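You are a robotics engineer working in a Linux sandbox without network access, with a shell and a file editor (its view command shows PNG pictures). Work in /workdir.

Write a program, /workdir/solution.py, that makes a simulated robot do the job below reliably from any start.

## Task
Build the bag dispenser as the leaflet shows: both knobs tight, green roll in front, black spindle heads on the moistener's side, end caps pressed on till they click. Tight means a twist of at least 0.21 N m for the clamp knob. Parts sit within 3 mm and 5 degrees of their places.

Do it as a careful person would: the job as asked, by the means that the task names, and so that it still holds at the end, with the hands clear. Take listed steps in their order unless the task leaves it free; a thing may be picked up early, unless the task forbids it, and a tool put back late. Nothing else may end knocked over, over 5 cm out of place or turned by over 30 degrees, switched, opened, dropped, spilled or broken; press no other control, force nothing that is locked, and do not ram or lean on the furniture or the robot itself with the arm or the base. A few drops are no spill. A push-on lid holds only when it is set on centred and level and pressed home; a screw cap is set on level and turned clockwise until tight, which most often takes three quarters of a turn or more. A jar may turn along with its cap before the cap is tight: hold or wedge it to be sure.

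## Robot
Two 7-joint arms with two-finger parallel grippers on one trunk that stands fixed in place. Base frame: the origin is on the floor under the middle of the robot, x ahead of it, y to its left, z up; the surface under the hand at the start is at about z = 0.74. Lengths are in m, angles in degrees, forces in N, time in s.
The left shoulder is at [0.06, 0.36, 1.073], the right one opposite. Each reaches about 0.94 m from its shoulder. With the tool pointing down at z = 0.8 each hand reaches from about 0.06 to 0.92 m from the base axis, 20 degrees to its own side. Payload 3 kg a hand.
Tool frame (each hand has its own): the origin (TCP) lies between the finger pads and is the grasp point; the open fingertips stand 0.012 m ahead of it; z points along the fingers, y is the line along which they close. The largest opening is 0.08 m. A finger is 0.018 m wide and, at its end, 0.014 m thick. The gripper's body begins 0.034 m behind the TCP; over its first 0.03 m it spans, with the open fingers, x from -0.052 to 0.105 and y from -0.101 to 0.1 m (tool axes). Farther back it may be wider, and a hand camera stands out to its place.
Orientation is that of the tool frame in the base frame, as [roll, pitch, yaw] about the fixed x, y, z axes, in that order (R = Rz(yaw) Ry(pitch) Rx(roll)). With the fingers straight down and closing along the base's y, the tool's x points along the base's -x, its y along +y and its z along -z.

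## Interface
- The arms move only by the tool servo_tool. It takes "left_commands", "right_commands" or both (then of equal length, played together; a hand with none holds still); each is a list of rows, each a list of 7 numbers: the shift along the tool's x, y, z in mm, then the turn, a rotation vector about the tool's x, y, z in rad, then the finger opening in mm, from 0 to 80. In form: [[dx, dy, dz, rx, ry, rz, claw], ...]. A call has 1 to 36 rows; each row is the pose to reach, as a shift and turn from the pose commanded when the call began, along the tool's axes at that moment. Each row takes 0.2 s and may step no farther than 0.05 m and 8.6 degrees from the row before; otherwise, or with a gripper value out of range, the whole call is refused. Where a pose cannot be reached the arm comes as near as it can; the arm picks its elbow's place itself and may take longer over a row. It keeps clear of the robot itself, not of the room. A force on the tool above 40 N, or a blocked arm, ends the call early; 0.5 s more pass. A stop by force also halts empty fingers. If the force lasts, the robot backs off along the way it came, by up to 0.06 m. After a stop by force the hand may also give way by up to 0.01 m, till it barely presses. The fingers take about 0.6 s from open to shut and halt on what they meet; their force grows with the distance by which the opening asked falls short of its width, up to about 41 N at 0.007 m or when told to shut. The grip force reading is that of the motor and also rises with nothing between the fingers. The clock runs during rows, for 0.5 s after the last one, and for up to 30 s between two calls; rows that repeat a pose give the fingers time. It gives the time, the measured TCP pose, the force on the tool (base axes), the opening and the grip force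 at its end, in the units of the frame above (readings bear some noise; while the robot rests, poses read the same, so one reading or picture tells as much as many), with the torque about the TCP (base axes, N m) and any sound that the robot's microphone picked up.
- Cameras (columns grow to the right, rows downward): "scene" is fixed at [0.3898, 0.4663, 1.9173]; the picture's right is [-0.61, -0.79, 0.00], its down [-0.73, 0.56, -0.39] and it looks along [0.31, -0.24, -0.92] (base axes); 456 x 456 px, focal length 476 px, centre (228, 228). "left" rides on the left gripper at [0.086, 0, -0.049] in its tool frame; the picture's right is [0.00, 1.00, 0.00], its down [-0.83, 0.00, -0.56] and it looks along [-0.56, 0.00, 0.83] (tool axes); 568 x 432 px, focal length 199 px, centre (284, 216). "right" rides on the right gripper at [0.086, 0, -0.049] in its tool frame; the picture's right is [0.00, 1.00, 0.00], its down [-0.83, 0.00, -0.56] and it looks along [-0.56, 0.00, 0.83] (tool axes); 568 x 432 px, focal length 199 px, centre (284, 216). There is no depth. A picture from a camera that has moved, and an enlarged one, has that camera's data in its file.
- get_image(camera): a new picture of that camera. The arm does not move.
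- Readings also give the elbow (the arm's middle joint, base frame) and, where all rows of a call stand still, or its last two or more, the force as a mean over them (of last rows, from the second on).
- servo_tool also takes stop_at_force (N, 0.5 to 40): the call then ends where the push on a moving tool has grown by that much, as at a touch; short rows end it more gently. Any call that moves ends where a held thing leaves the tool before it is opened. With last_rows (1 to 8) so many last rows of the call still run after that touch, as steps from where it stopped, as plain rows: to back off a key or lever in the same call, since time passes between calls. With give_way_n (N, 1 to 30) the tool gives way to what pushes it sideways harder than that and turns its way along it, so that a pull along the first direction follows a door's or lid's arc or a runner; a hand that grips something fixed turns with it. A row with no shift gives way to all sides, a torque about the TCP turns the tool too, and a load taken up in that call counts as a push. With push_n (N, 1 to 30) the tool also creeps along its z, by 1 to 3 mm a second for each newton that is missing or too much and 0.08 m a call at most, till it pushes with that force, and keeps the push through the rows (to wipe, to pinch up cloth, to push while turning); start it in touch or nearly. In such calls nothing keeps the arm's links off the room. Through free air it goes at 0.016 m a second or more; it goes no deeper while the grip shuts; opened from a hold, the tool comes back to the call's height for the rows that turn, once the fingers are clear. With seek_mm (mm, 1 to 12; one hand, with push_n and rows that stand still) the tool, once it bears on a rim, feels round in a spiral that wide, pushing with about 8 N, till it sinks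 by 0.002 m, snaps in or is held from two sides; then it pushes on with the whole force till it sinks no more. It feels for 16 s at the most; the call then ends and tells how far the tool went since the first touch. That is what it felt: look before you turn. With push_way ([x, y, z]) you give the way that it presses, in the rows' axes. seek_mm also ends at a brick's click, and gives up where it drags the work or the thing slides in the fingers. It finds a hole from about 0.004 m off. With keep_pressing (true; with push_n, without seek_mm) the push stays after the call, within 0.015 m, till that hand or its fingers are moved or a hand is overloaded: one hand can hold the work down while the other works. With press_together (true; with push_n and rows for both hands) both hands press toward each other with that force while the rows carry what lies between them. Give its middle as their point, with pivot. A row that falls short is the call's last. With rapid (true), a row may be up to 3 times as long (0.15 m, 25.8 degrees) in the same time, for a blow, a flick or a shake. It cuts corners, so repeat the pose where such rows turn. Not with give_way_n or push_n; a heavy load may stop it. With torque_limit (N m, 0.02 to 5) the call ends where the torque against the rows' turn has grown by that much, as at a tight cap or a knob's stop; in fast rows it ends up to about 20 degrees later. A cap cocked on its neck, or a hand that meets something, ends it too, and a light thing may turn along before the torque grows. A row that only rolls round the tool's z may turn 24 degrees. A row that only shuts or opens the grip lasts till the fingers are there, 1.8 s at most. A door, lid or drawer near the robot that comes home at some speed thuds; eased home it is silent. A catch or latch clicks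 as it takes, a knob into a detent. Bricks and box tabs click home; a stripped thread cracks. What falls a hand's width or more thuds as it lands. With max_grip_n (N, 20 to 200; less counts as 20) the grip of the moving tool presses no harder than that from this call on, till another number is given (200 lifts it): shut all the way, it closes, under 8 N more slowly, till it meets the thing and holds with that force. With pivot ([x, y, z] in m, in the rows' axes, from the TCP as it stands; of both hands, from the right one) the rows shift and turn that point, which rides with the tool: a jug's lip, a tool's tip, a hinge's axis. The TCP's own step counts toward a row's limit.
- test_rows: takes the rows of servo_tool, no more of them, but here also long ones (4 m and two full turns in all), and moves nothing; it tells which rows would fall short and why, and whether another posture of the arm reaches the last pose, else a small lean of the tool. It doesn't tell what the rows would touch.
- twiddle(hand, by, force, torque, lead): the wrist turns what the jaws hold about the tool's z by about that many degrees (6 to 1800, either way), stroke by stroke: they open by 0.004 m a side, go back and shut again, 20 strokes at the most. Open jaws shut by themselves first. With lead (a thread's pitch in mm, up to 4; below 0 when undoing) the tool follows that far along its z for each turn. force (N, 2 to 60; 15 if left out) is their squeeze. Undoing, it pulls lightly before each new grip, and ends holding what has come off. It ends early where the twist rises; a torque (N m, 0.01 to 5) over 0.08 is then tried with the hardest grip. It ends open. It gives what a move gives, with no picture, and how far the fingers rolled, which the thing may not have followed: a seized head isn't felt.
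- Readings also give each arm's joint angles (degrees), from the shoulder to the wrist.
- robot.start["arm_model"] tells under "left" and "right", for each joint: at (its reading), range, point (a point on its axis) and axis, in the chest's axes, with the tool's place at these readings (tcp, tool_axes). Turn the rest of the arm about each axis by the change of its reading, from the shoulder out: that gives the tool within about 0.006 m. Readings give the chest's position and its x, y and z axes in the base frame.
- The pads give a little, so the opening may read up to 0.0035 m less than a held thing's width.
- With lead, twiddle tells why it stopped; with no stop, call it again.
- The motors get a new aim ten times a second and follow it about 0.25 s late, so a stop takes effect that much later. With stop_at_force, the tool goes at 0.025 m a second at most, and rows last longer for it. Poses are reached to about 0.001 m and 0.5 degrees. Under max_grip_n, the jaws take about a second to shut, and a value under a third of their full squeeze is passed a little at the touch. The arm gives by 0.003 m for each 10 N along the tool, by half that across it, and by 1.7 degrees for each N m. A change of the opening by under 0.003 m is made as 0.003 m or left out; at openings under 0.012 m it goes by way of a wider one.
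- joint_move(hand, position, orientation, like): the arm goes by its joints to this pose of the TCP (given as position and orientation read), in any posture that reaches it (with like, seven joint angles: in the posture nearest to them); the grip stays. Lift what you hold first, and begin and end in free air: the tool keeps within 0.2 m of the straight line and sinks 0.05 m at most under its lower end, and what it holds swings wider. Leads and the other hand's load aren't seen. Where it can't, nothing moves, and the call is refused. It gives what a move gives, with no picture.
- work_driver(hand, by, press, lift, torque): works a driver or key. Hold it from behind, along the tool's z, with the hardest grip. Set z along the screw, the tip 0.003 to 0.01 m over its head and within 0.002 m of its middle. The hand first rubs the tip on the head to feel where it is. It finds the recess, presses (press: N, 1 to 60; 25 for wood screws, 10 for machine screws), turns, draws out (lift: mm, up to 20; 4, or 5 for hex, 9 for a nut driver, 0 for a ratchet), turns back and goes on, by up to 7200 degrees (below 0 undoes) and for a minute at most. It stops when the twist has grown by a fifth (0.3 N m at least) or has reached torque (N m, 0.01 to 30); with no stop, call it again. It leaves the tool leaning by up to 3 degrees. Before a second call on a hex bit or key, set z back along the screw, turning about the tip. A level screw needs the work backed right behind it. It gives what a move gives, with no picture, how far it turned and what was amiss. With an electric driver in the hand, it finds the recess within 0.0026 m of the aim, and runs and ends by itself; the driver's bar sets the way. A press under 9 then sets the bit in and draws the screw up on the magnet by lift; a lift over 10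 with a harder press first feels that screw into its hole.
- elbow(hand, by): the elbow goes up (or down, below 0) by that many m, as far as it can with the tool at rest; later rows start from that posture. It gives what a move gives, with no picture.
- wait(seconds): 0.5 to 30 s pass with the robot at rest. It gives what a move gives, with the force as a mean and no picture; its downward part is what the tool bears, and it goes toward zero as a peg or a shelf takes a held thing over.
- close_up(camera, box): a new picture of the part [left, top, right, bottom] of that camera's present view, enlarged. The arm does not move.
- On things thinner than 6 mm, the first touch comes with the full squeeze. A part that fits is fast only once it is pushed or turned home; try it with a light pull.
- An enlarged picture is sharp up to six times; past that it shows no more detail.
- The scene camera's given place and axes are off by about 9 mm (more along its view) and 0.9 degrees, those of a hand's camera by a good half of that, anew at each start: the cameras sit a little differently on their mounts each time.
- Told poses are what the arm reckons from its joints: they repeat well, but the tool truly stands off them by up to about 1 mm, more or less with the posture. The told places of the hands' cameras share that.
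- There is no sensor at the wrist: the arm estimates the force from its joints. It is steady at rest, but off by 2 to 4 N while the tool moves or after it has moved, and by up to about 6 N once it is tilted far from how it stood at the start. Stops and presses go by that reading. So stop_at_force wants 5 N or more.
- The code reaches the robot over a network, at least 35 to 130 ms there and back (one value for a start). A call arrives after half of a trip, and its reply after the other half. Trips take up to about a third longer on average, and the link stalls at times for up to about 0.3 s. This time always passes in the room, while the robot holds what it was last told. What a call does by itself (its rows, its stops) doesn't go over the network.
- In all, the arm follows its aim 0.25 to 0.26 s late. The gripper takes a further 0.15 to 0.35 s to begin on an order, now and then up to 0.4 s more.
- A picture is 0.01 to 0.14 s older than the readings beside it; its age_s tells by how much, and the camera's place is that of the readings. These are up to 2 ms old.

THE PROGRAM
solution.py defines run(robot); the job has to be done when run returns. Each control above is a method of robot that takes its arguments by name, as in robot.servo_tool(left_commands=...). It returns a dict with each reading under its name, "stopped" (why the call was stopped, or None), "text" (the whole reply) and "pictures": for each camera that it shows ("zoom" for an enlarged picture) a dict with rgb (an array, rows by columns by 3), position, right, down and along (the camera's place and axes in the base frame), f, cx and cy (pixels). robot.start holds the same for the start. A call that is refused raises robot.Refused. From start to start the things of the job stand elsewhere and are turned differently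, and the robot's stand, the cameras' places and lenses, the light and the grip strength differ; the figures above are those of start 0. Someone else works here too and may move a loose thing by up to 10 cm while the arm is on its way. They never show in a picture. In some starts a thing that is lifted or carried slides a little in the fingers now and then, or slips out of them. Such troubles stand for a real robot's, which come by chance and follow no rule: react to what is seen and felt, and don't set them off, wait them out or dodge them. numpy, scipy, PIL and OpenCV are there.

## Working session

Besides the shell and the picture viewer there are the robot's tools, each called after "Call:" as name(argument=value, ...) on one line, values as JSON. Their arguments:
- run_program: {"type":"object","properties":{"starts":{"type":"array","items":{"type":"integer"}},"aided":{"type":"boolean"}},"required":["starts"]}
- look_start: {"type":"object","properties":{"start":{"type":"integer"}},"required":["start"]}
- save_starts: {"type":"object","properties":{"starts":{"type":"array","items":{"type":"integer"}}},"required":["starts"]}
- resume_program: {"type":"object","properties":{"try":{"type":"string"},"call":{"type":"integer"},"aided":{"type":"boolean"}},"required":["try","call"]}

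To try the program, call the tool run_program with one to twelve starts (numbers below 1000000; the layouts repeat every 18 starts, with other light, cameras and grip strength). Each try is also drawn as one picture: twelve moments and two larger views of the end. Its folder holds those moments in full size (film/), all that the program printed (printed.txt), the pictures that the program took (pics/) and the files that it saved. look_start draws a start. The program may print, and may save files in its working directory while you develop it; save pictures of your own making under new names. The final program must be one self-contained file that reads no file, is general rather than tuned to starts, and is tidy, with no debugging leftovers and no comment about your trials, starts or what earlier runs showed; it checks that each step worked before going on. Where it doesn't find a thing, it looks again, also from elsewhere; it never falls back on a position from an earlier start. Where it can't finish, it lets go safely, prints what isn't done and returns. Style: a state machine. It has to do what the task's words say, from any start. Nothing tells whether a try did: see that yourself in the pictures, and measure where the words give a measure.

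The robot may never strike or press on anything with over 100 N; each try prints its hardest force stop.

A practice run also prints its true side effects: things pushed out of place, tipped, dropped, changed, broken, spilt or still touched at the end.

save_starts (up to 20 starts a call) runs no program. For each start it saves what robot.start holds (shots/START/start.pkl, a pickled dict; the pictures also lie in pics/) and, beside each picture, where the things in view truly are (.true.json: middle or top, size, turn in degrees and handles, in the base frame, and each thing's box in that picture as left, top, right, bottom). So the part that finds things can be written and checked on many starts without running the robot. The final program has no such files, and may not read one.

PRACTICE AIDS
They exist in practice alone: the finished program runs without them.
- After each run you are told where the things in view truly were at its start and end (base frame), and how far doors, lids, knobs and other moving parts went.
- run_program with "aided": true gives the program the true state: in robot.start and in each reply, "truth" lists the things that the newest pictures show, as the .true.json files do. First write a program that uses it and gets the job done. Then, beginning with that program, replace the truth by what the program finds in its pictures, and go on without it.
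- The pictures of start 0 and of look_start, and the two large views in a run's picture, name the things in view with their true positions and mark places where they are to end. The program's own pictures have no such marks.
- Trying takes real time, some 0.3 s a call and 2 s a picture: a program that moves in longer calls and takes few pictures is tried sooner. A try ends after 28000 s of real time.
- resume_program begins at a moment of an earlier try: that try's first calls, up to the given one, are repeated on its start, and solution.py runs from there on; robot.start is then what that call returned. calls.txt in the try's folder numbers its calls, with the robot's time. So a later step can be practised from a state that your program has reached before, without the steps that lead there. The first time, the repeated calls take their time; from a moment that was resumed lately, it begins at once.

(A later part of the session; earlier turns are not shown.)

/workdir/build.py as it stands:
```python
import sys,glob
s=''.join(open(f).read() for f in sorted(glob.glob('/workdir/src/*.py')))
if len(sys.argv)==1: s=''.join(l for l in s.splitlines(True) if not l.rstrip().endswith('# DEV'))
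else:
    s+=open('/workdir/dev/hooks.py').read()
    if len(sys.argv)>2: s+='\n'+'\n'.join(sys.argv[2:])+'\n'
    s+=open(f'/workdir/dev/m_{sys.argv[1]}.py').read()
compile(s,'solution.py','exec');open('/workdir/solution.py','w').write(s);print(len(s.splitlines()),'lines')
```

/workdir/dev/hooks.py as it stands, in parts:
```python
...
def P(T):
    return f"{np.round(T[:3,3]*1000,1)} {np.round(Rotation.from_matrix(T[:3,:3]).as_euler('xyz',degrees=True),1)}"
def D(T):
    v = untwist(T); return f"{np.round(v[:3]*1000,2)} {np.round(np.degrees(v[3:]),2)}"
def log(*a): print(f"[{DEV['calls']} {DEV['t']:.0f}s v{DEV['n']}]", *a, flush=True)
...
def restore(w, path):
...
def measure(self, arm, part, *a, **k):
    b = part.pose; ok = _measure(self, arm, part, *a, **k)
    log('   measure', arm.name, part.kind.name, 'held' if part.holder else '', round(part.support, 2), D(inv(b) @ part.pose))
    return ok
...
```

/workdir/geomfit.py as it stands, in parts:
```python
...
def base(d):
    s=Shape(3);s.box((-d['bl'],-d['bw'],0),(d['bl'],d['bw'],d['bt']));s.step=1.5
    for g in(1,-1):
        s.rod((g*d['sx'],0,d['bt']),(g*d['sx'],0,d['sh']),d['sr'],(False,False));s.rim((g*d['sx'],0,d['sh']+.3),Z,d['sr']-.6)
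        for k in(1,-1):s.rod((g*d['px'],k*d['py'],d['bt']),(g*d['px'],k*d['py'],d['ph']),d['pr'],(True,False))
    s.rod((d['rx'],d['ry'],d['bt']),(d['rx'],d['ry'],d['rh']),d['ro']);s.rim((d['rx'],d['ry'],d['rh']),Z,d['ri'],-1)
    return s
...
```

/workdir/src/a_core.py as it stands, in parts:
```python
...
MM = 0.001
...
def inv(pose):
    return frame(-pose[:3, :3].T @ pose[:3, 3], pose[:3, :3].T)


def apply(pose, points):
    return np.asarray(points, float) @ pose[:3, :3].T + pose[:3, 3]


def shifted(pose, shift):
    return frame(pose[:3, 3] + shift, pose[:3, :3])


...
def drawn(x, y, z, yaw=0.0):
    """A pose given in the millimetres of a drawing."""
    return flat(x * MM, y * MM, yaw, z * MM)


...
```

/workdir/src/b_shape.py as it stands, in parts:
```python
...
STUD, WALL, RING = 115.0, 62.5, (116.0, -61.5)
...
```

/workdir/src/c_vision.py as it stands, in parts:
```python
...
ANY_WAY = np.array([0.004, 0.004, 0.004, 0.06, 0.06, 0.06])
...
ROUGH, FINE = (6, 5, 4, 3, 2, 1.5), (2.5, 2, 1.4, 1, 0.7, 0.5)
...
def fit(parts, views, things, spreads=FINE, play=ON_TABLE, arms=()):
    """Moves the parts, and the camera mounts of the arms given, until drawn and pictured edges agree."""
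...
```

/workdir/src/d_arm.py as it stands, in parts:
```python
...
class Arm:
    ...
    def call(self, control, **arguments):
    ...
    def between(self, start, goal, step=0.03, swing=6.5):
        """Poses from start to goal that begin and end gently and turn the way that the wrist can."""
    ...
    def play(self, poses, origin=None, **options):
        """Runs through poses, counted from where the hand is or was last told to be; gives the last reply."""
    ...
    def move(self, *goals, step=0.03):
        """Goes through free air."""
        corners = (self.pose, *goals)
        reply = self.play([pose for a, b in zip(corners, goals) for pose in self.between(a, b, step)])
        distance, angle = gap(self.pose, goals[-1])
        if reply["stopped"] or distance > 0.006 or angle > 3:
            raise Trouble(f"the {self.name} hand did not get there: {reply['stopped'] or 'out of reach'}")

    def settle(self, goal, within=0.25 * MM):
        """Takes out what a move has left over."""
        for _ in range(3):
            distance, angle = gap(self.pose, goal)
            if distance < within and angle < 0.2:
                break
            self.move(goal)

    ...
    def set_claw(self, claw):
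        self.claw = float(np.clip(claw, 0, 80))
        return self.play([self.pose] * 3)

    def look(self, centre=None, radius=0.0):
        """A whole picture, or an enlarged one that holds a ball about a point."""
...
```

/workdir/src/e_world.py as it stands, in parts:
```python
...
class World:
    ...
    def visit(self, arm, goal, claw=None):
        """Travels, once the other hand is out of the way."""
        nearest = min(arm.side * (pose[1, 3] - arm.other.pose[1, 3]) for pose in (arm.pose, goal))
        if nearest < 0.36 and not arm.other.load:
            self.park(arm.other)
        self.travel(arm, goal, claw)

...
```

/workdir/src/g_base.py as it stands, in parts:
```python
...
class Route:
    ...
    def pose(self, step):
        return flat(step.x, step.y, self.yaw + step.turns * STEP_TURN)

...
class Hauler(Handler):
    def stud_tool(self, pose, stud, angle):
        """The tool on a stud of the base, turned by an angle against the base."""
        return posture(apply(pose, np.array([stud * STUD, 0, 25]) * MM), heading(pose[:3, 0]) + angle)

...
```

Call:
run_program(starts=[0,15])

```text
start 0: the program crashed; ended at 81 s after 34 calls; force stops 0; side effects: none; picture: runs/013_start0/film.png
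truly, at the start (base frame, m): dispenser base middle [0.756, 0.109, 0.754], turned -5.0 degrees; dispenser cheek middle [0.857, -0.126, 0.782], turned -49.0 degrees; dispenser cheek middle [0.913, 0.34, 0.782], turned 88.0 degrees; green produce roll middle [0.632, 0.389, 0.765], turned -177.0 degrees; roll spindle middle [0.664, -0.306, 0.766], turned -178.0 degrees; red produce roll middle [0.717, 0.39, 0.765], turned -164.0 degrees; roll spindle middle [0.724, -0.306, 0.766], turned -178.0 degrees; tongue bar middle [0.9, 0.507, 0.771], turned -102.0 degrees; notice plate middle [0.954, 0.496, 0.785], turned -102.0 degrees; finger moistener middle [0.816, -0.339, 0.756], turned -91.0 degrees; clamp knob middle [0.651, -0.091, 0.755], turned -1.0 degrees; clamp knob middle [0.704, -0.175, 0.755], turned -112.0 degrees; end cap middle [0.601, 0.556, 0.751], turned -156.0 degrees; end cap middle [0.823, 0.528, 0.751], turned -178.0 degrees; spindle rest middle [0.694, -0.294, 0.754], turned -90.0 degrees
truly, at the end (base frame, m): dispenser base middle [0.608, 0.151, 0.753], turned -32.0 degrees; dispenser cheek middle [0.857, -0.126, 0.782], turned -49.0 degrees; dispenser cheek middle [0.913, 0.34, 0.782], turned 88.0 degrees; green produce roll middle [0.632, 0.389, 0.765], turned -177.0 degrees; roll spindle middle [0.664, -0.306, 0.766], turned -178.0 degrees; red produce roll middle [0.717, 0.39, 0.765], turned -164.0 degrees; roll spindle middle [0.724, -0.306, 0.766], turned -178.0 degrees; tongue bar middle [0.9, 0.507, 0.771], turned -102.0 degrees; notice plate middle [0.954, 0.496, 0.785], turned -102.0 degrees; finger moistener middle [0.816, -0.339, 0.756], turned -91.0 degrees; clamp knob middle [0.651, -0.091, 0.755], turned -1.0 degrees; clamp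 knob middle [0.704, -0.175, 0.755], turned -112.0 degrees; end cap middle [0.601, 0.556, 0.751], turned -156.0 degrees; end cap middle [0.823, 0.528, 0.751], turned -178.0 degrees; bread bag roll middle [0.674, -0.637, 0.762], turned 0.0 degrees; snack bag roll middle [0.674, -0.712, 0.762], turned 0.0 degrees
missing []
[18 40s v8] SNAP stock
[18 40s v8] route 41 [] [755.4 109.6 740. ] [ 0.   0.  -5.2]
[20 57s v9]    measure left base  0.79 [-0.67  0.32  0.  ] [0. 0. 0.]
[29 72s v9]    haul 7 left 270 [ 5.9  1.5 -6.2] 7.4 [570.   68.7 773.4] [179.3   0.2  94.9]
[30 72s v10]    measure left base  0.94 [3.63 0.22 0.  ] [0.   0.   0.06]
[30 72s v10]       dev [3.63 0.22 0.  ] [0.   0.   0.06] 0.94
[31 75s v10]    haul 7 left 270 [ 0.3 -3.8 -3.2] 7.1 [477.1  81.  773.7] [179.3   0.2  89.4]
[32 75s v11]    measure left base  0.8 [ 2.07 -3.01 -0.  ] [ 0.    0.   -1.03]
[32 75s v11]       dev [ 2.07 -3.01 -0.  ] [ 0.    0.   -1.03] 0.8
[33 79s v11]     left servo_tool {} [523.5 232.8 772.8] [179.6  -0.2  54.6] F [-1.2  0.2 -0.4] M [-0.21 -0.14 -0.04] w 0.0 31.5 | stopped in row 14 (left hand): the held thing left the tool; the commanded pose is now the measured one {'stopped in row 14 (left hand)': 'the held thing left the tool; the commanded pose is now the measured one'}
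[33 79s v11]    haul 7 left 270 [-1.2  0.2 -0.4] 0.0 [523.5 232.8 772.8] [179.6  -0.2  54.6]
Traceback (most recent call last):
  File "solution.py", line 1376, in run
    if w.square_base(): break
       ~~~~~~~~~~~~~^^
  File "solution.py", line 1307, in square_base
    self.haul(route, steps)
    ~~~~~~~~~^^^^^^^^^^^^^^
  File "solution.py", line 1282, in haul
    raise Lost(self.base)
<run_path>.Lost: the base is not where it was thought to be

start 15: the program crashed; ended at 113 s after 49 calls; force stops 0; side effects: none; picture: runs/013_start15/film.png
truly, at the start (base frame, m): dispenser base middle [0.761, 0.071, 0.754], turned -179.0 degrees; dispenser cheek middle [0.69, -0.113, 0.782], turned -64.0 degrees; dispenser cheek middle [0.881, 0.225, 0.782], turned 88.0 degrees; green produce roll middle [0.635, 0.328, 0.765], turned -174.0 degrees; roll spindle middle [0.635, -0.393, 0.766], turned 173.0 degrees; red produce roll middle [0.723, 0.322, 0.765], turned 179.0 degrees; roll spindle middle [0.694, -0.403, 0.766], turned 173.0 degrees; tongue bar middle [0.808, 0.389, 0.771], turned -103.0 degrees; notice plate middle [0.863, 0.376, 0.785], turned -103.0 degrees; finger moistener middle [0.829, -0.451, 0.756], turned -42.0 degrees; clamp knob middle [0.647, -0.226, 0.755], turned -17.0 degrees; clamp knob middle [0.786, -0.275, 0.755], turned -103.0 degrees; end cap middle [0.68, 0.467, 0.751], turned 177.0 degrees; end cap middle [0.673, 0.417, 0.751], turned 168.0 degrees; plate block middle [0.835, 0.382, 0.75], turned -103.0 degrees; spindle rest middle [0.666, -0.386, 0.754], turned -99.0 degrees
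truly, at the end (base frame, m): dispenser base middle [0.653, 0.049, 0.753], turned -172.0 degrees; dispenser cheek middle [0.839, -0.351, 0.782], turned -64.0 degrees; dispenser cheek middle [0.881, 0.225, 0.782], turned 88.0 degrees; green produce roll middle [0.635, 0.328, 0.765], turned -174.0 degrees; roll spindle middle [0.635, -0.393, 0.766], turned 173.0 degrees; red produce roll middle [0.723, 0.322, 0.765], turned 179.0 degrees; roll spindle middle [0.694, -0.403, 0.766], turned 173.0 degrees; tongue bar middle [0.808, 0.389, 0.771], turned -103.0 degrees; notice plate middle [0.863, 0.376, 0.785], turned -103.0 degrees; finger moistener middle [0.829, -0.451, 0.756], turned -42.0 degrees; clamp knob middle [0.647, -0.226, 0.755], turned -17.0 degrees; clamp knob middle [0.786, -0.275, 0.755], turned -103.0 degrees; spindle rest middle [0.666, -0.386, 0.754], turned -99.0 degrees; figure seven tile middle [0.746, 0.779, 0.78], turned -90.0 degrees
missing []
[18 40s v8] SNAP stock
[18 40s v8] route 37 ['cheek'] [760.7  71.1 740. ] [   0.     0.  -178.7]
[21 70s v9]    measure right cheek  0.87 [-0.03 -0.04  0.  ] [0.   0.   0.08]
[28 79s v10]    measure right cheek held 0.86 [-0.   -0.44 -0.99] [-0.69 -0.01  0.09]
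[30 83s v11]    measure right cheek held 0.86 [0.01 0.28 0.01] [ 0.21 -0.01 -0.02]
[32 86s v11]     right servo_tool {'stop_at_force': 7} [ 826.3 -325.5  815.5] [ 180.     0.4 -153.5] F [ 0.7 -0.4 -2. ] M [0.14 0.13 0.18] w 5.0 45.3 | None {}
[35 89s v12]    measure right cheek  0.86 [ 0.31 -0.91  0.  ] [0.   0.   0.05]
[35 89s v12] route 29 [] [760.7  71.1 740. ] [   0.     0.  -178.7]
[37 95s v13]    measure right base  0.65 [0.87 0.99 0.  ] [0.   0.   0.08]
[46 109s v13]    haul 7 right 270 [  8.4   0.4 -10.4] 7.3 [543.9  67.  771.3] [-179.6    0.1  -88.7]
[47 109s v14]    measure right base  0.82 [-3.82 -0.22  0.  ] [ 0.    0.   -0.42]
[47 109s v14]       dev [-3.82 -0.22  0.  ] [ 0.    0.   -0.42] 0.82
[48 111s v14]     right servo_tool {} [554.7  -6.6 775.6] [-179.6    0.2  -71.5] F [ 0.2 -0.2 -0.9] M [0.1  0.03 0.21] w 0.0 35.8 | stopped in row 7 (right hand): the held thing left the tool; the commanded pose is now the measured one {'stopped in row 7 (right hand)': 'the held thing left the tool; the commanded pose is now the measured one'}
[48 111s v14]    haul 7 right 270 [ 0.2 -0.2 -0.9] 0.0 [554.7  -6.6 775.6] [-179.6    0.2  -71.5]
Traceback (most recent call last):
  File "solution.py", line 1376, in run
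    if w.square_base(): break
       ~~~~~~~~~~~~~^^
  File "solution.py", line 1307, in square_base
    self.haul(route, steps)
    ~~~~~~~~~^^^^^^^^^^^^^^
  File "solution.py", line 1282, in haul
    raise Lost(self.base)
<run_path>.Lost: the base is not where it was thought to be
```

```bash
cd /workdir && cat > dev/m_x.py <<'E'
def run(robot):
    w = Hauler(robot); restore(w, '/workdir/runs/013_start0/s/18.pkl')
    arm = w.left; stud = -1; angle = 0
    w.visit(arm, shifted(w.stud_tool(w.base.pose, stud, angle), 0.09 * Z), 24)
    w.measure(arm, w.base)
    tool = w.stud_tool(w.base.pose, stud, angle)
    arm.move(shifted(tool, 0.03 * Z), tool, step=0.015); arm.settle(tool, 0.6 * MM); arm.set_claw(0)
    def st(tag):
        r = arm.call('wait', seconds=0.5) if 0 else None
        fit([w.base], [arm.look()], w.things, ROUGH[2:] + FINE[2:], ANY_WAY)
        log(tag, P(arm.pose), 'F', arm.force, 'M', arm.torque, 'w', round(arm.opening*1e3,2), 'stud in tool', apply(inv(arm.pose) @ w.base.pose, np.array([stud*STUD,0,25])*MM)*1e3, 'base', P(w.base.pose))
    st('grip')
    for k in range(4):
        arm.play([shifted(arm.pose, 2*MM*Z)]*3); st('lift')
    arm.play([arm.pose]*30); st('wait')
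    for k in range(5):
        d = -w.base.pose[:3,0]*0.012; d[2]=0
        b = w.base.pose
        arm.play([shifted(arm.pose, d*(j+1)/6) for j in range(6)]); w.base.pose = shifted(b, d*.8); st('pull')
E
python3 build.py x; ls /workdir/runs/013_start0/s
```

```text
1391 lines
18.pkl
```

Call:
resume_program(try="013_start0", call=18)

```text
start 0: the program ran to its end; ended at 74 s after 28 calls; force stops 0; side effects: disp base is still touched; picture: runs/014_start0/film.png
truly, at the start (base frame, m): dispenser base middle [0.756, 0.109, 0.754], turned -5.0 degrees; dispenser cheek middle [0.857, -0.126, 0.782], turned -49.0 degrees; dispenser cheek middle [0.913, 0.34, 0.782], turned 88.0 degrees; green produce roll middle [0.632, 0.389, 0.765], turned -177.0 degrees; roll spindle middle [0.664, -0.306, 0.766], turned -178.0 degrees; red produce roll middle [0.717, 0.39, 0.765], turned -164.0 degrees; roll spindle middle [0.724, -0.306, 0.766], turned -178.0 degrees; tongue bar middle [0.9, 0.507, 0.771], turned -102.0 degrees; notice plate middle [0.954, 0.496, 0.785], turned -102.0 degrees; finger moistener middle [0.816, -0.339, 0.756], turned -91.0 degrees; clamp knob middle [0.651, -0.091, 0.755], turned -1.0 degrees; clamp knob middle [0.704, -0.175, 0.755], turned -112.0 degrees; end cap middle [0.601, 0.556, 0.751], turned -156.0 degrees; end cap middle [0.823, 0.528, 0.751], turned -178.0 degrees; spindle rest middle [0.694, -0.294, 0.754], turned -90.0 degrees
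truly, at the end (base frame, m): dispenser base middle [0.699, 0.115, 0.755], turned -5.0 degrees; dispenser cheek middle [0.857, -0.126, 0.782], turned -49.0 degrees; dispenser cheek middle [0.913, 0.34, 0.782], turned 88.0 degrees; green produce roll middle [0.632, 0.389, 0.765], turned -177.0 degrees; roll spindle middle [0.664, -0.306, 0.766], turned -178.0 degrees; red produce roll middle [0.717, 0.39, 0.765], turned -164.0 degrees; roll spindle middle [0.724, -0.306, 0.766], turned -178.0 degrees; tongue bar middle [0.9, 0.507, 0.771], turned -102.0 degrees; notice plate middle [0.954, 0.496, 0.785], turned -102.0 degrees; finger moistener middle [0.816, -0.339, 0.756], turned -91.0 degrees; clamp knob middle [0.651, -0.091, 0.755], turned -1.0 degrees; clamp knob middle [0.704, -0.175, 0.755], turned -112.0 degrees; end cap middle [0.601, 0.556, 0.751], turned -156.0 degrees; end cap middle [0.823, 0.528, 0.751], turned -178.0 degrees; bread bag roll middle [0.674, -0.637, 0.762], turned 0.0 degrees; snack bag roll middle [0.674, -0.712, 0.762], turned 0.0 degrees
[20 44s v1]    measure left base  0.57 [0.91 0.01 0.  ] [ 0.    0.   -0.25]
[26 51s v2] grip [641.9 120.2 764.9] [-180.     0.2  174.4] F [-1.4  0.9  1.2] M [-0.36 -0.12 -0.08] w 7.4 stud in tool [ 0.85 -1.36 -0.38] base [755.4 108.9 740.1] [ 0.4  0.1 -5.1]
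[28 53s v3] lift [641.9 120.2 764.9] [-180.     0.2  174.4] F [-0.1 -0.3 -5. ] M [ 0.2  -0.21 -0.08] w 7.4 stud in tool [ 0.89 -1.44 -0.36] base [755.4 108.8 740.2] [ 0.4  0.  -5.1]
[30 54s v4] lift [641.9 120.2 765. ] [-180.     0.2  174.4] F [-1.1  1.5 -7. ] M [-0.34 -0.16 -0.08] w 7.4 stud in tool [ 0.83 -1.49 -0.26] base [755.5 108.7 740.3] [ 0.5 -0.  -5.1]
[32 55s v5] lift [642.  120.6 766.5] [-180.     0.1  174.4] F [  0.3  -0.1 -12.9] M [-0.28  0.   -0.08] w 7.4 stud in tool [ 2.32 -1.03 -0.13] base [754.  109.3 741.2] [ 0.3  0.2 -5.3]
[34 57s v6] lift [642.2 120.8 768.5] [-180.     0.2  174.4] F [ -1.5   2.2 -12.3] M [-0.22 -0.15 -0.1 ] w 7.4 stud in tool [ 2.34 -1.08 -0.07] base [754.  109.5 742.2] [ 0.3  0.7 -5.3]
[36 64s v7] wait [641.9 120.9 768.5] [-180.     0.2  174.4] F [ -2.4   2.5 -12.4] M [-0.18 -0.12 -0.13] w 7.4 stud in tool [ 2.21 -1.11  0.38] base [753.8 109.5 741.9] [ 0.4  0.6 -5.3]
[38 66s v8] pull [633.  121.4 769.5] [-180.     0.4  174.5] F [  4.5  -0.4 -12.5] M [ 0.24 -0.15 -0.16] w 7.4 stud in tool [ 2.1  -1.15  0.85] base [745.  110.2 742.2] [ 0.3  0.7 -5.2]
[40 68s v9] pull [620.6 122.5 768.9] [-180.     0.4  174.5] F [  3.6   0.9 -14.1] M [-0.44  0.11 -0.06] w 7.4 stud in tool [ 0.34 -1.38  1.45] base [734.5 111.2 741.4] [ 0.5  0.5 -5.1]
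[42 70s v10] pull [608.5 123.3 770. ] [-180.     0.4  174.5] F [  5.    1.  -13.9] M [-0.03  0.13  0.  ] w 7.4 stud in tool [ 0.14 -1.49  2.07] base [722.6 112.1 741.8] [ 0.5  0.6 -5. ]
[44 72s v11] pull [597.  123.9 769.5] [-180.     0.5  174.5] F [  3.6  -1.5 -13.1] M [-0.01 -0.17 -0.04] w 7.4 stud in tool [-0.12 -1.45  2.73] base [711.5 112.9 741.3] [ 0.5  0.3 -4.9]
[46 74s v12] pull [584.6 124.9 769.6] [-180.     0.5  174.5] F [  5.   -0.8 -13.5] M [ 0.   -0.08  0.04] w 7.4 stud in tool [-0.17 -1.46  3.24] base [699.2 114.  740.9] [ 0.5  0.2 -4.8]
```

```bash
cd /workdir && cat > dev/m_x.py <<'E'
def run(robot):
    w = Hauler(robot); restore(w, '/workdir/runs/013_start0/s/18.pkl')
    arm = w.left; stud = -1; angle = 315
    w.visit(arm, shifted(w.stud_tool(w.base.pose, stud, angle), 0.09 * Z), 24)
    w.measure(arm, w.base)
    tool = w.stud_tool(w.base.pose, stud, angle)
    arm.move(shifted(tool, 0.03 * Z), tool, step=0.015); arm.settle(tool, 0.6 * MM); arm.set_claw(0)
    def st(tag):
        b = w.base.pose
        fit([w.base], [arm.look()], w.things, (12,9)+ROUGH + FINE[2:])
        log(tag, P(arm.pose), 'F', arm.force, 'w', round(arm.opening*1e3,2), 'stud', apply(inv(arm.pose) @ w.base.pose, np.array([stud*STUD,0,25])*MM)*1e3, 'dev', D(inv(b)@w.base.pose))
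    st('grip')
    aim = arm.pose
    for tag, n in (('B',4),('B',4),('R',3),('R',3),('L',3),('L',3),('F',4),('L',3),('B',4),('R',3)):
        tools=[]; b=w.base.pose; t0 = w.stud_tool(b, stud, angle)
        for k in range(n):
            if tag in 'FB': b = b @ drawn(15 if tag=='F' else -15,0,0)
            else: b = b @ drawn(-stud*145,0,0, 5 if tag=='L' else -5) @ drawn(stud*145,0,0)
            tools.append(w.stud_tool(b, stud, angle))
        r = arm.play([pose for a, c in zip([t0] + tools, tools) for pose in arm.between(a, c, 0.03, 10)], t0)
        if r['stopped']: break
        w.base.pose = b; st(tag)
E
python3 build.py x
```

```text
1394 lines
```

Call:
resume_program(try="013_start0", call=18)

```text
start 0: the program ran to its end; ended at 52 s after 9 calls; force stops 0; side effects: none; picture: runs/015_start0/film.png
truly, at the start (base frame, m): dispenser base middle [0.756, 0.109, 0.754], turned -5.0 degrees; dispenser cheek middle [0.857, -0.126, 0.782], turned -49.0 degrees; dispenser cheek middle [0.913, 0.34, 0.782], turned 88.0 degrees; green produce roll middle [0.632, 0.389, 0.765], turned -177.0 degrees; roll spindle middle [0.664, -0.306, 0.766], turned -178.0 degrees; red produce roll middle [0.717, 0.39, 0.765], turned -164.0 degrees; roll spindle middle [0.724, -0.306, 0.766], turned -178.0 degrees; tongue bar middle [0.9, 0.507, 0.771], turned -102.0 degrees; notice plate middle [0.954, 0.496, 0.785], turned -102.0 degrees; finger moistener middle [0.816, -0.339, 0.756], turned -91.0 degrees; clamp knob middle [0.651, -0.091, 0.755], turned -1.0 degrees; clamp knob middle [0.704, -0.175, 0.755], turned -112.0 degrees; end cap middle [0.601, 0.556, 0.751], turned -156.0 degrees; end cap middle [0.823, 0.528, 0.751], turned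 -178.0 degrees; spindle rest middle [0.694, -0.294, 0.754], turned -90.0 degrees
truly, at the end (base frame, m): dispenser base middle [0.718, 0.111, 0.754], turned -4.0 degrees; dispenser cheek middle [0.857, -0.126, 0.782], turned -49.0 degrees; dispenser cheek middle [0.913, 0.34, 0.782], turned 88.0 degrees; green produce roll middle [0.632, 0.389, 0.765], turned -177.0 degrees; roll spindle middle [0.664, -0.306, 0.766], turned -178.0 degrees; red produce roll middle [0.717, 0.39, 0.765], turned -164.0 degrees; roll spindle middle [0.724, -0.306, 0.766], turned -178.0 degrees; tongue bar middle [0.9, 0.507, 0.771], turned -102.0 degrees; notice plate middle [0.954, 0.496, 0.785], turned -102.0 degrees; finger moistener middle [0.816, -0.339, 0.756], turned -91.0 degrees; clamp knob middle [0.651, -0.091, 0.755], turned -1.0 degrees; clamp knob middle [0.704, -0.175, 0.755], turned -112.0 degrees; end cap middle [0.601, 0.556, 0.751], turned -156.0 degrees; end cap middle [0.823, 0.528, 0.751], turned -178.0 degrees; bread bag roll middle [0.674, -0.637, 0.762], turned 0.0 degrees; snack bag roll middle [0.674, -0.712, 0.762], turned 0.0 degrees
[20 42s v1]    measure left base  0.74 [0.44 0.32 0.  ] [ 0.    0.   -0.04]
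[26 50s v2] grip [640.8 120.1 764.4] [-179.8    0.   129.6] F [-2.6 -0.5 -0.2] w 7.3 stud [-0.13  0.19 -0.6 ] dev [-0.3  -0.08  0.  ] [0.   0.   0.05]
[27 52s v2]     left servo_tool {} [581.9 126.7 765.3] [180.   -0.1 129.8] F [-0.7  0.3 -0.3] M [-0.21  0.08  0.09] w 0.0 31.3 | stopped in row 8 (left hand): the held thing left the tool; the commanded pose is now the measured one {'stopped in row 8 (left hand)': 'the held thing left the tool; the commanded pose is now the measured one'}
```

```bash
cd /workdir && cat > dev/m_x.py <<'E'
def run(robot):
    w = Hauler(robot); restore(w, '/workdir/runs/013_start0/s/18.pkl')
    arm = w.left; stud = -1; angle = 315
    w.visit(arm, shifted(w.stud_tool(w.base.pose, stud, angle), 0.09 * Z), 24)
    w.measure(arm, w.base)
    def st(tag):
        b = w.base.pose
        fit([w.base], [arm.look()], w.things, (12,9)+ROUGH + FINE[2:])
        log(tag, 'z', round(arm.pose[2,3]*1e3,1), 'F', arm.force, 'stud', apply(inv(arm.pose) @ w.base.pose, np.array([stud*STUD,0,25])*MM)[:2]*1e3, 'dev', D(inv(b)@w.base.pose))
    for lift, speed in ((0,3),(0,6),(4,3),(4,6),(7,3),(7,6)):
        tool = w.stud_tool(w.base.pose, stud, angle)
        arm.move(tool, step=0.015); arm.settle(tool, 0.6 * MM); arm.set_claw(0)
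        if lift: arm.play([shifted(arm.pose, lift*MM*Z)]*3)
        st(f'grip {lift} {speed}')
        for tag, n in (('B',4),('R',3),('L',3),('F',4)):
            tools=[]; b=w.base.pose; t0 = w.stud_tool(b, stud, angle)
            for k in range(n):
                if tag in 'FB': b = b @ drawn(15 if tag=='F' else -15,0,0)
                else: b = b @ drawn(-stud*145,0,0, 5 if tag=='L' else -5) @ drawn(stud*145,0,0)
                tools.append(w.stud_tool(b, stud, angle))
            r = arm.play(arm.between(t0, tools[-1], speed*MM, 10) if tag in 'FB' else [pose for a, c in zip([t0] + tools, tools) for pose in arm.between(a, c, speed*MM, 10)], t0)
            w.base.pose = b; st(tag)
            if r['stopped']: break
        if lift: arm.play([shifted(arm.pose, -lift*MM*Z)]*3)
        arm.set_claw(24); arm.move(shifted(arm.pose, 0.03*Z)); st('off')
E
python3 build.py x
```

```text
1397 lines
```

Call:
resume_program(try="013_start0", call=18)

```text
start 0: the program crashed; ended at 185 s after 88 calls; force stops 2, the hardest at 40 N; side effects: disp base is still touched; picture: runs/016_start0/film.png
truly, at the start (base frame, m): dispenser base middle [0.756, 0.109, 0.754], turned -5.0 degrees; dispenser cheek middle [0.857, -0.126, 0.782], turned -49.0 degrees; dispenser cheek middle [0.913, 0.34, 0.782], turned 88.0 degrees; green produce roll middle [0.632, 0.389, 0.765], turned -177.0 degrees; roll spindle middle [0.664, -0.306, 0.766], turned -178.0 degrees; red produce roll middle [0.717, 0.39, 0.765], turned -164.0 degrees; roll spindle middle [0.724, -0.306, 0.766], turned -178.0 degrees; tongue bar middle [0.9, 0.507, 0.771], turned -102.0 degrees; notice plate middle [0.954, 0.496, 0.785], turned -102.0 degrees; finger moistener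 middle [0.816, -0.339, 0.756], turned -91.0 degrees; clamp knob middle [0.651, -0.091, 0.755], turned -1.0 degrees; clamp knob middle [0.704, -0.175, 0.755], turned -112.0 degrees; end cap middle [0.601, 0.556, 0.751], turned -156.0 degrees; end cap middle [0.823, 0.528, 0.751], turned -178.0 degrees; spindle rest middle [0.694, -0.294, 0.754], turned -90.0 degrees
truly, at the end (base frame, m): dispenser base middle [0.665, 0.118, 0.753], turned 0.0 degrees; dispenser cheek middle [0.857, -0.126, 0.782], turned -49.0 degrees; dispenser cheek middle [0.913, 0.34, 0.782], turned 88.0 degrees; green produce roll middle [0.632, 0.389, 0.765], turned -177.0 degrees; roll spindle middle [0.664, -0.306, 0.766], turned -178.0 degrees; red produce roll middle [0.717, 0.39, 0.765], turned -164.0 degrees; roll spindle middle [0.724, -0.306, 0.766], turned -178.0 degrees; tongue bar middle [0.9, 0.507, 0.771], turned -102.0 degrees; notice plate middle [0.954, 0.496, 0.785], turned -102.0 degrees; finger moistener middle [0.816, -0.339, 0.756], turned -91.0 degrees; clamp knob middle [0.651, -0.091, 0.755], turned -1.0 degrees; clamp knob middle [0.704, -0.175, 0.755], turned -112.0 degrees; end cap middle [0.601, 0.556, 0.751], turned -156.0 degrees; end cap middle [0.823, 0.528, 0.751], turned -178.0 degrees; bread bag roll middle [0.674, -0.637, 0.762], turned 0.0 degrees; snack bag roll middle [0.674, -0.712, 0.762], turned 0.0 degrees
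 v24] grip 7 3 z 766.8 F [ -3.3   2.6 -12.9] stud [0.84 1.29] dev [-0.33  1.69  0.  ] [ 0.    0.   -0.46]
[93 160s v25] B z 768.9 F [  4.9   0.4 -14.6] stud [0.81 0.12] dev [ 3.2  -0.41 -0.  ] [0.   0.   0.99]
[95 166s v26] R z 768.6 F [-2.6 -2.7 -9.8] stud [-0.3   0.39] dev [-1.01 -1.39  0.  ] [0.  0.  0.3]
[97 173s v27] L z 768.7 F [ -2.2   2.8 -11.7] stud [ 0.47 -0.1 ] dev [-1.91  2.08 -0.  ] [0.   0.   0.22]
[98 176s v27]     left servo_tool {} [558.1 109.2 771.1] [-179.9   -0.8  131.8] F [ 3.4 -2.   1.5] M [-0.1   0.06 -0.05] w 0.0 32.0 | stopped in row 14 (left hand): the force on the tool passed its limit at 40 N (the readings are from after the stop); the commanded pose is now the measured one {'stops so far': '1, the hardest at 40 N', 'stopped in row 14 (left hand)': 'the force on the tool passed its limit at 40 N (the readings are from after the stop); the commanded pose is now the measured one'}
[99 176s v28] F z 771.1 F [ 3.4 -2.   1.5] stud [-18.92  34.82] dev [ 2.71 -0.6   0.  ] [ 0.    0.   -0.51]
[103 181s v29] off z 791.1 F [-1.7  0.   0.3] stud [-19.82  32.27] dev [-3.7   4.56 -0.  ] [0.   0.   2.59]
[106 185s v29]     left servo_tool {} [594.4 117.8 767.4] [-179.4    0.   134.8] F [-0.4 -0.9  1.1] M [-0.07 -0.02 -0.12] w 23.9 0.3 | stopped in row 2 (left hand): the force on the tool passed its limit at 40 N (the readings are from after the stop); the commanded pose is now the measured one {'stops so far': '2, the hardest at 40 N', 'stopped in row 2 (left hand)': 'the force on the tool passed its limit at 40 N (the readings are from after the stop); the commanded pose is now the measured one'}
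Traceback (most recent call last):
  File "solution.py", line 1384, in run
    arm.move(tool, step=0.015); arm.settle(tool, 0.6 * MM); arm.set_claw(0)
                                ~~~~~~~~~~^^^^^^^^^^^^^^^^
  File "solution.py", line 823, in settle
    self.move(goal)
    ~~~~~~~~~^^^^^^
  File "solution.py", line 815, in move
    raise Trouble(f"the {self.name} hand did not get there: {reply['stopped'] or 'out of reach'}")
<run_path>.Trouble: the left hand did not get there: stopped in row 2 (left hand): the force on the tool passed its limit at 40 N (the readings are from after the stop); the commanded pose is now the measured one
```

```bash
cd /workdir && cut -c1-200 runs/016_start0/printed.txt | head -32
```

```text
[20 42s v1]    measure left base  0.74 [0.44 0.32 0.  ] [ 0.    0.   -0.04]
[26 50s v2] grip 0 3 z 764.8 F [-1.3  0.6  0.4] stud [0.23 0.27] dev [-0.18  0.01  0.  ] [0.   0.   0.07]
[28 55s v3] B z 764.5 F [11.1  0.4  0.1] stud [-2.89  0.34] dev [6.65 0.31 0.  ] [0.  0.  0.8]
[30 61s v4] R z 761.5 F [-6.4 -2.8 -3.2] stud [-5.91  0.48] dev [-3.   -4.43 -0.  ] [0.   0.   1.07]
[32 67s v5] L z 761.5 F [-1.   4.3 -4.9] stud [-4.76  0.36] dev [-0.03  2.9   0.  ] [ 0.    0.   -1.17]
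[34 73s v6] F z 761.4 F [-11.4   3.6   0.4] stud [-2.79  0.17] dev [-4.53 -2.11 -0.  ] [ 0.    0.   -0.18]
[37 76s v7] off z 794.8 F [-1.2 -0.3  1.3] stud [-2.07 -1.33] dev [1.83 0.22 0.  ] [ 0.    0.   -0.08]
[43 83s v8] grip 0 6 z 764.7 F [-4.1 -1.  -0.7] stud [1.32 0.27] dev [-1.56  0.07  0.  ] [0.   0.   0.01]
[45 86s v9] B z 764.3 F [11.   0.7 -0.8] stud [-9.72  0.27] dev [13.62 -1.24  0.  ] [0.   0.   1.63]
[46 87s v9]     left servo_tool {} [583.9 134.2 765.4] [-179.9    0.1  128.1] F [-1.7 -1.9 -1.3] M [ 0.07 -0.27  0.04] w 0.0 29.1 | stopped in row 3 (left hand): the held thing left the tool; the comm
[47 87s v10] R z 765.4 F [-1.7 -1.9 -1.3] stud [31.64 45.01] dev [-6.72 -1.91 -0.  ] [ 0.    0.   -1.48]
[50 90s v11] off z 795.7 F [-0.1  0.  -1.8] stud [32.58 45.77] dev [-0.37 -1.88  0.  ] [ 0.    0.   -1.42]
[57 98s v12] grip 4 3 z 769.8 F [ 0.  -0.3 -0.5] stud [-6.25 -4.79] dev [ 0.47 -2.16  0.  ] [0.   0.   2.75]
[59 103s v13] B z 769.9 F [-0.8  0.6 -0.1] stud [-9.11 -3.82] dev [ 2.46 -5.34 -0.  ] [ 0.   0.  -3.5]
[61 109s v14] R z 769.7 F [-0.8 -0.1  0.2] stud [-11.67   5.3 ] dev [ 5.2  -2.01 -0.  ] [ 0.    0.   -2.44]
[63 116s v15] L z 769.5 F [-0.5  1.6  0.6] stud [-14.79   2.94] dev [ 5.78 -1.09  0.  ] [ 0.    0.   -0.02]
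[65 121s v16] F z 769.5 F [-1.1 -0.3 -0.5] stud [-24.54  -6.22] dev [ 1.58 -3.43  0.  ] [0.   0.   2.93]
[69 125s v17] off z 795.6 F [-0.4  0.3 -0.9] stud [-40.53 -26.6 ] dev [-5.7  -5.35 -0.  ] [ 0.    0.   10.32]
[74 131s v18] grip 4 6 z 769.0 F [0.4 1.1 0.4] stud [-21.3  -12.41] dev [ 5.07 -7.93  0.  ] [0.   0.   7.93]
[76 134s v19] B z 769.2 F [0.  0.9 0.5] stud [-30.65 -15.84] dev [ 4.2  -1.08 -0.  ] [ 0.    0.   -0.06]
[78 138s v20] R z 769.1 F [ 0.1  0.  -0.9] stud [-44.86 -20.17] dev [  4.66 -11.39   0.  ] [0.   0.   2.24]
[80 142s v21] L z 769.2 F [-0.8  1.4 -1.4] stud [-34.54 -10.87] dev [ 2.97 12.25 -0.  ] [ 0.   0.  -2.2]
[82 145s v22] F z 768.8 F [-1.7 -1.1 -0.2] stud [-22.93 -11.23] dev [-7.94  0.76  0.  ] [ 0.    0.   -0.05]
[86 150s v23] off z 795.1 F [-0.5  0.4 -0.5] stud [-22.21 -11.82] dev [-0.92  0.45  0.  ] [0.   0.   0.01]
[91 155s v24] grip 7 3 z 766.8 F [ -3.3   2.6 -12.9] stud [0.84 1.29] dev [-0.33  1.69  0.  ] [ 0.    0.   -0.46]
[93 160s v25] B z 768.9 F [  4.9   0.4 -14.6] stud [0.81 0.12] dev [ 3.2  -0.41 -0.  ] [0.   0.   0.99]
[95 166s v26] R z 768.6 F [-2.6 -2.7 -9.8] stud [-0.3   0.39] dev [-1.01 -1.39  0.  ] [0.  0.  0.3]
[97 173s v27] L z 768.7 F [ -2.2   2.8 -11.7] stud [ 0.47 -0.1 ] dev [-1.91  2.08 -0.  ] [0.   0.   0.22]
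[98 176s v27]     left servo_tool {} [558.1 109.2 771.1] [-179.9   -0.8  131.8] F [ 3.4 -2.   1.5] M [-0.1   0.06 -0.05] w 0.0 32.0 | stopped in row 14 (left hand): the force on the tool passed its li
[99 176s v28] F z 771.1 F [ 3.4 -2.   1.5] stud [-18.92  34.82] dev [ 2.71 -0.6   0.  ] [ 0.    0.   -0.51]
[103 181s v29] off z 791.1 F [-1.7  0.   0.3] stud [-19.82  32.27] dev [-3.7   4.56 -0.  ] [0.   0.   2.59]
[106 185s v29]     left servo_tool {} [594.4 117.8 767.4] [-179.4    0.   134.8] F [-0.4 -0.9  1.1] M [-0.07 -0.02 -0.12] w 23.9 0.3 | stopped in row 2 (left hand): the force on the tool passed its li
```

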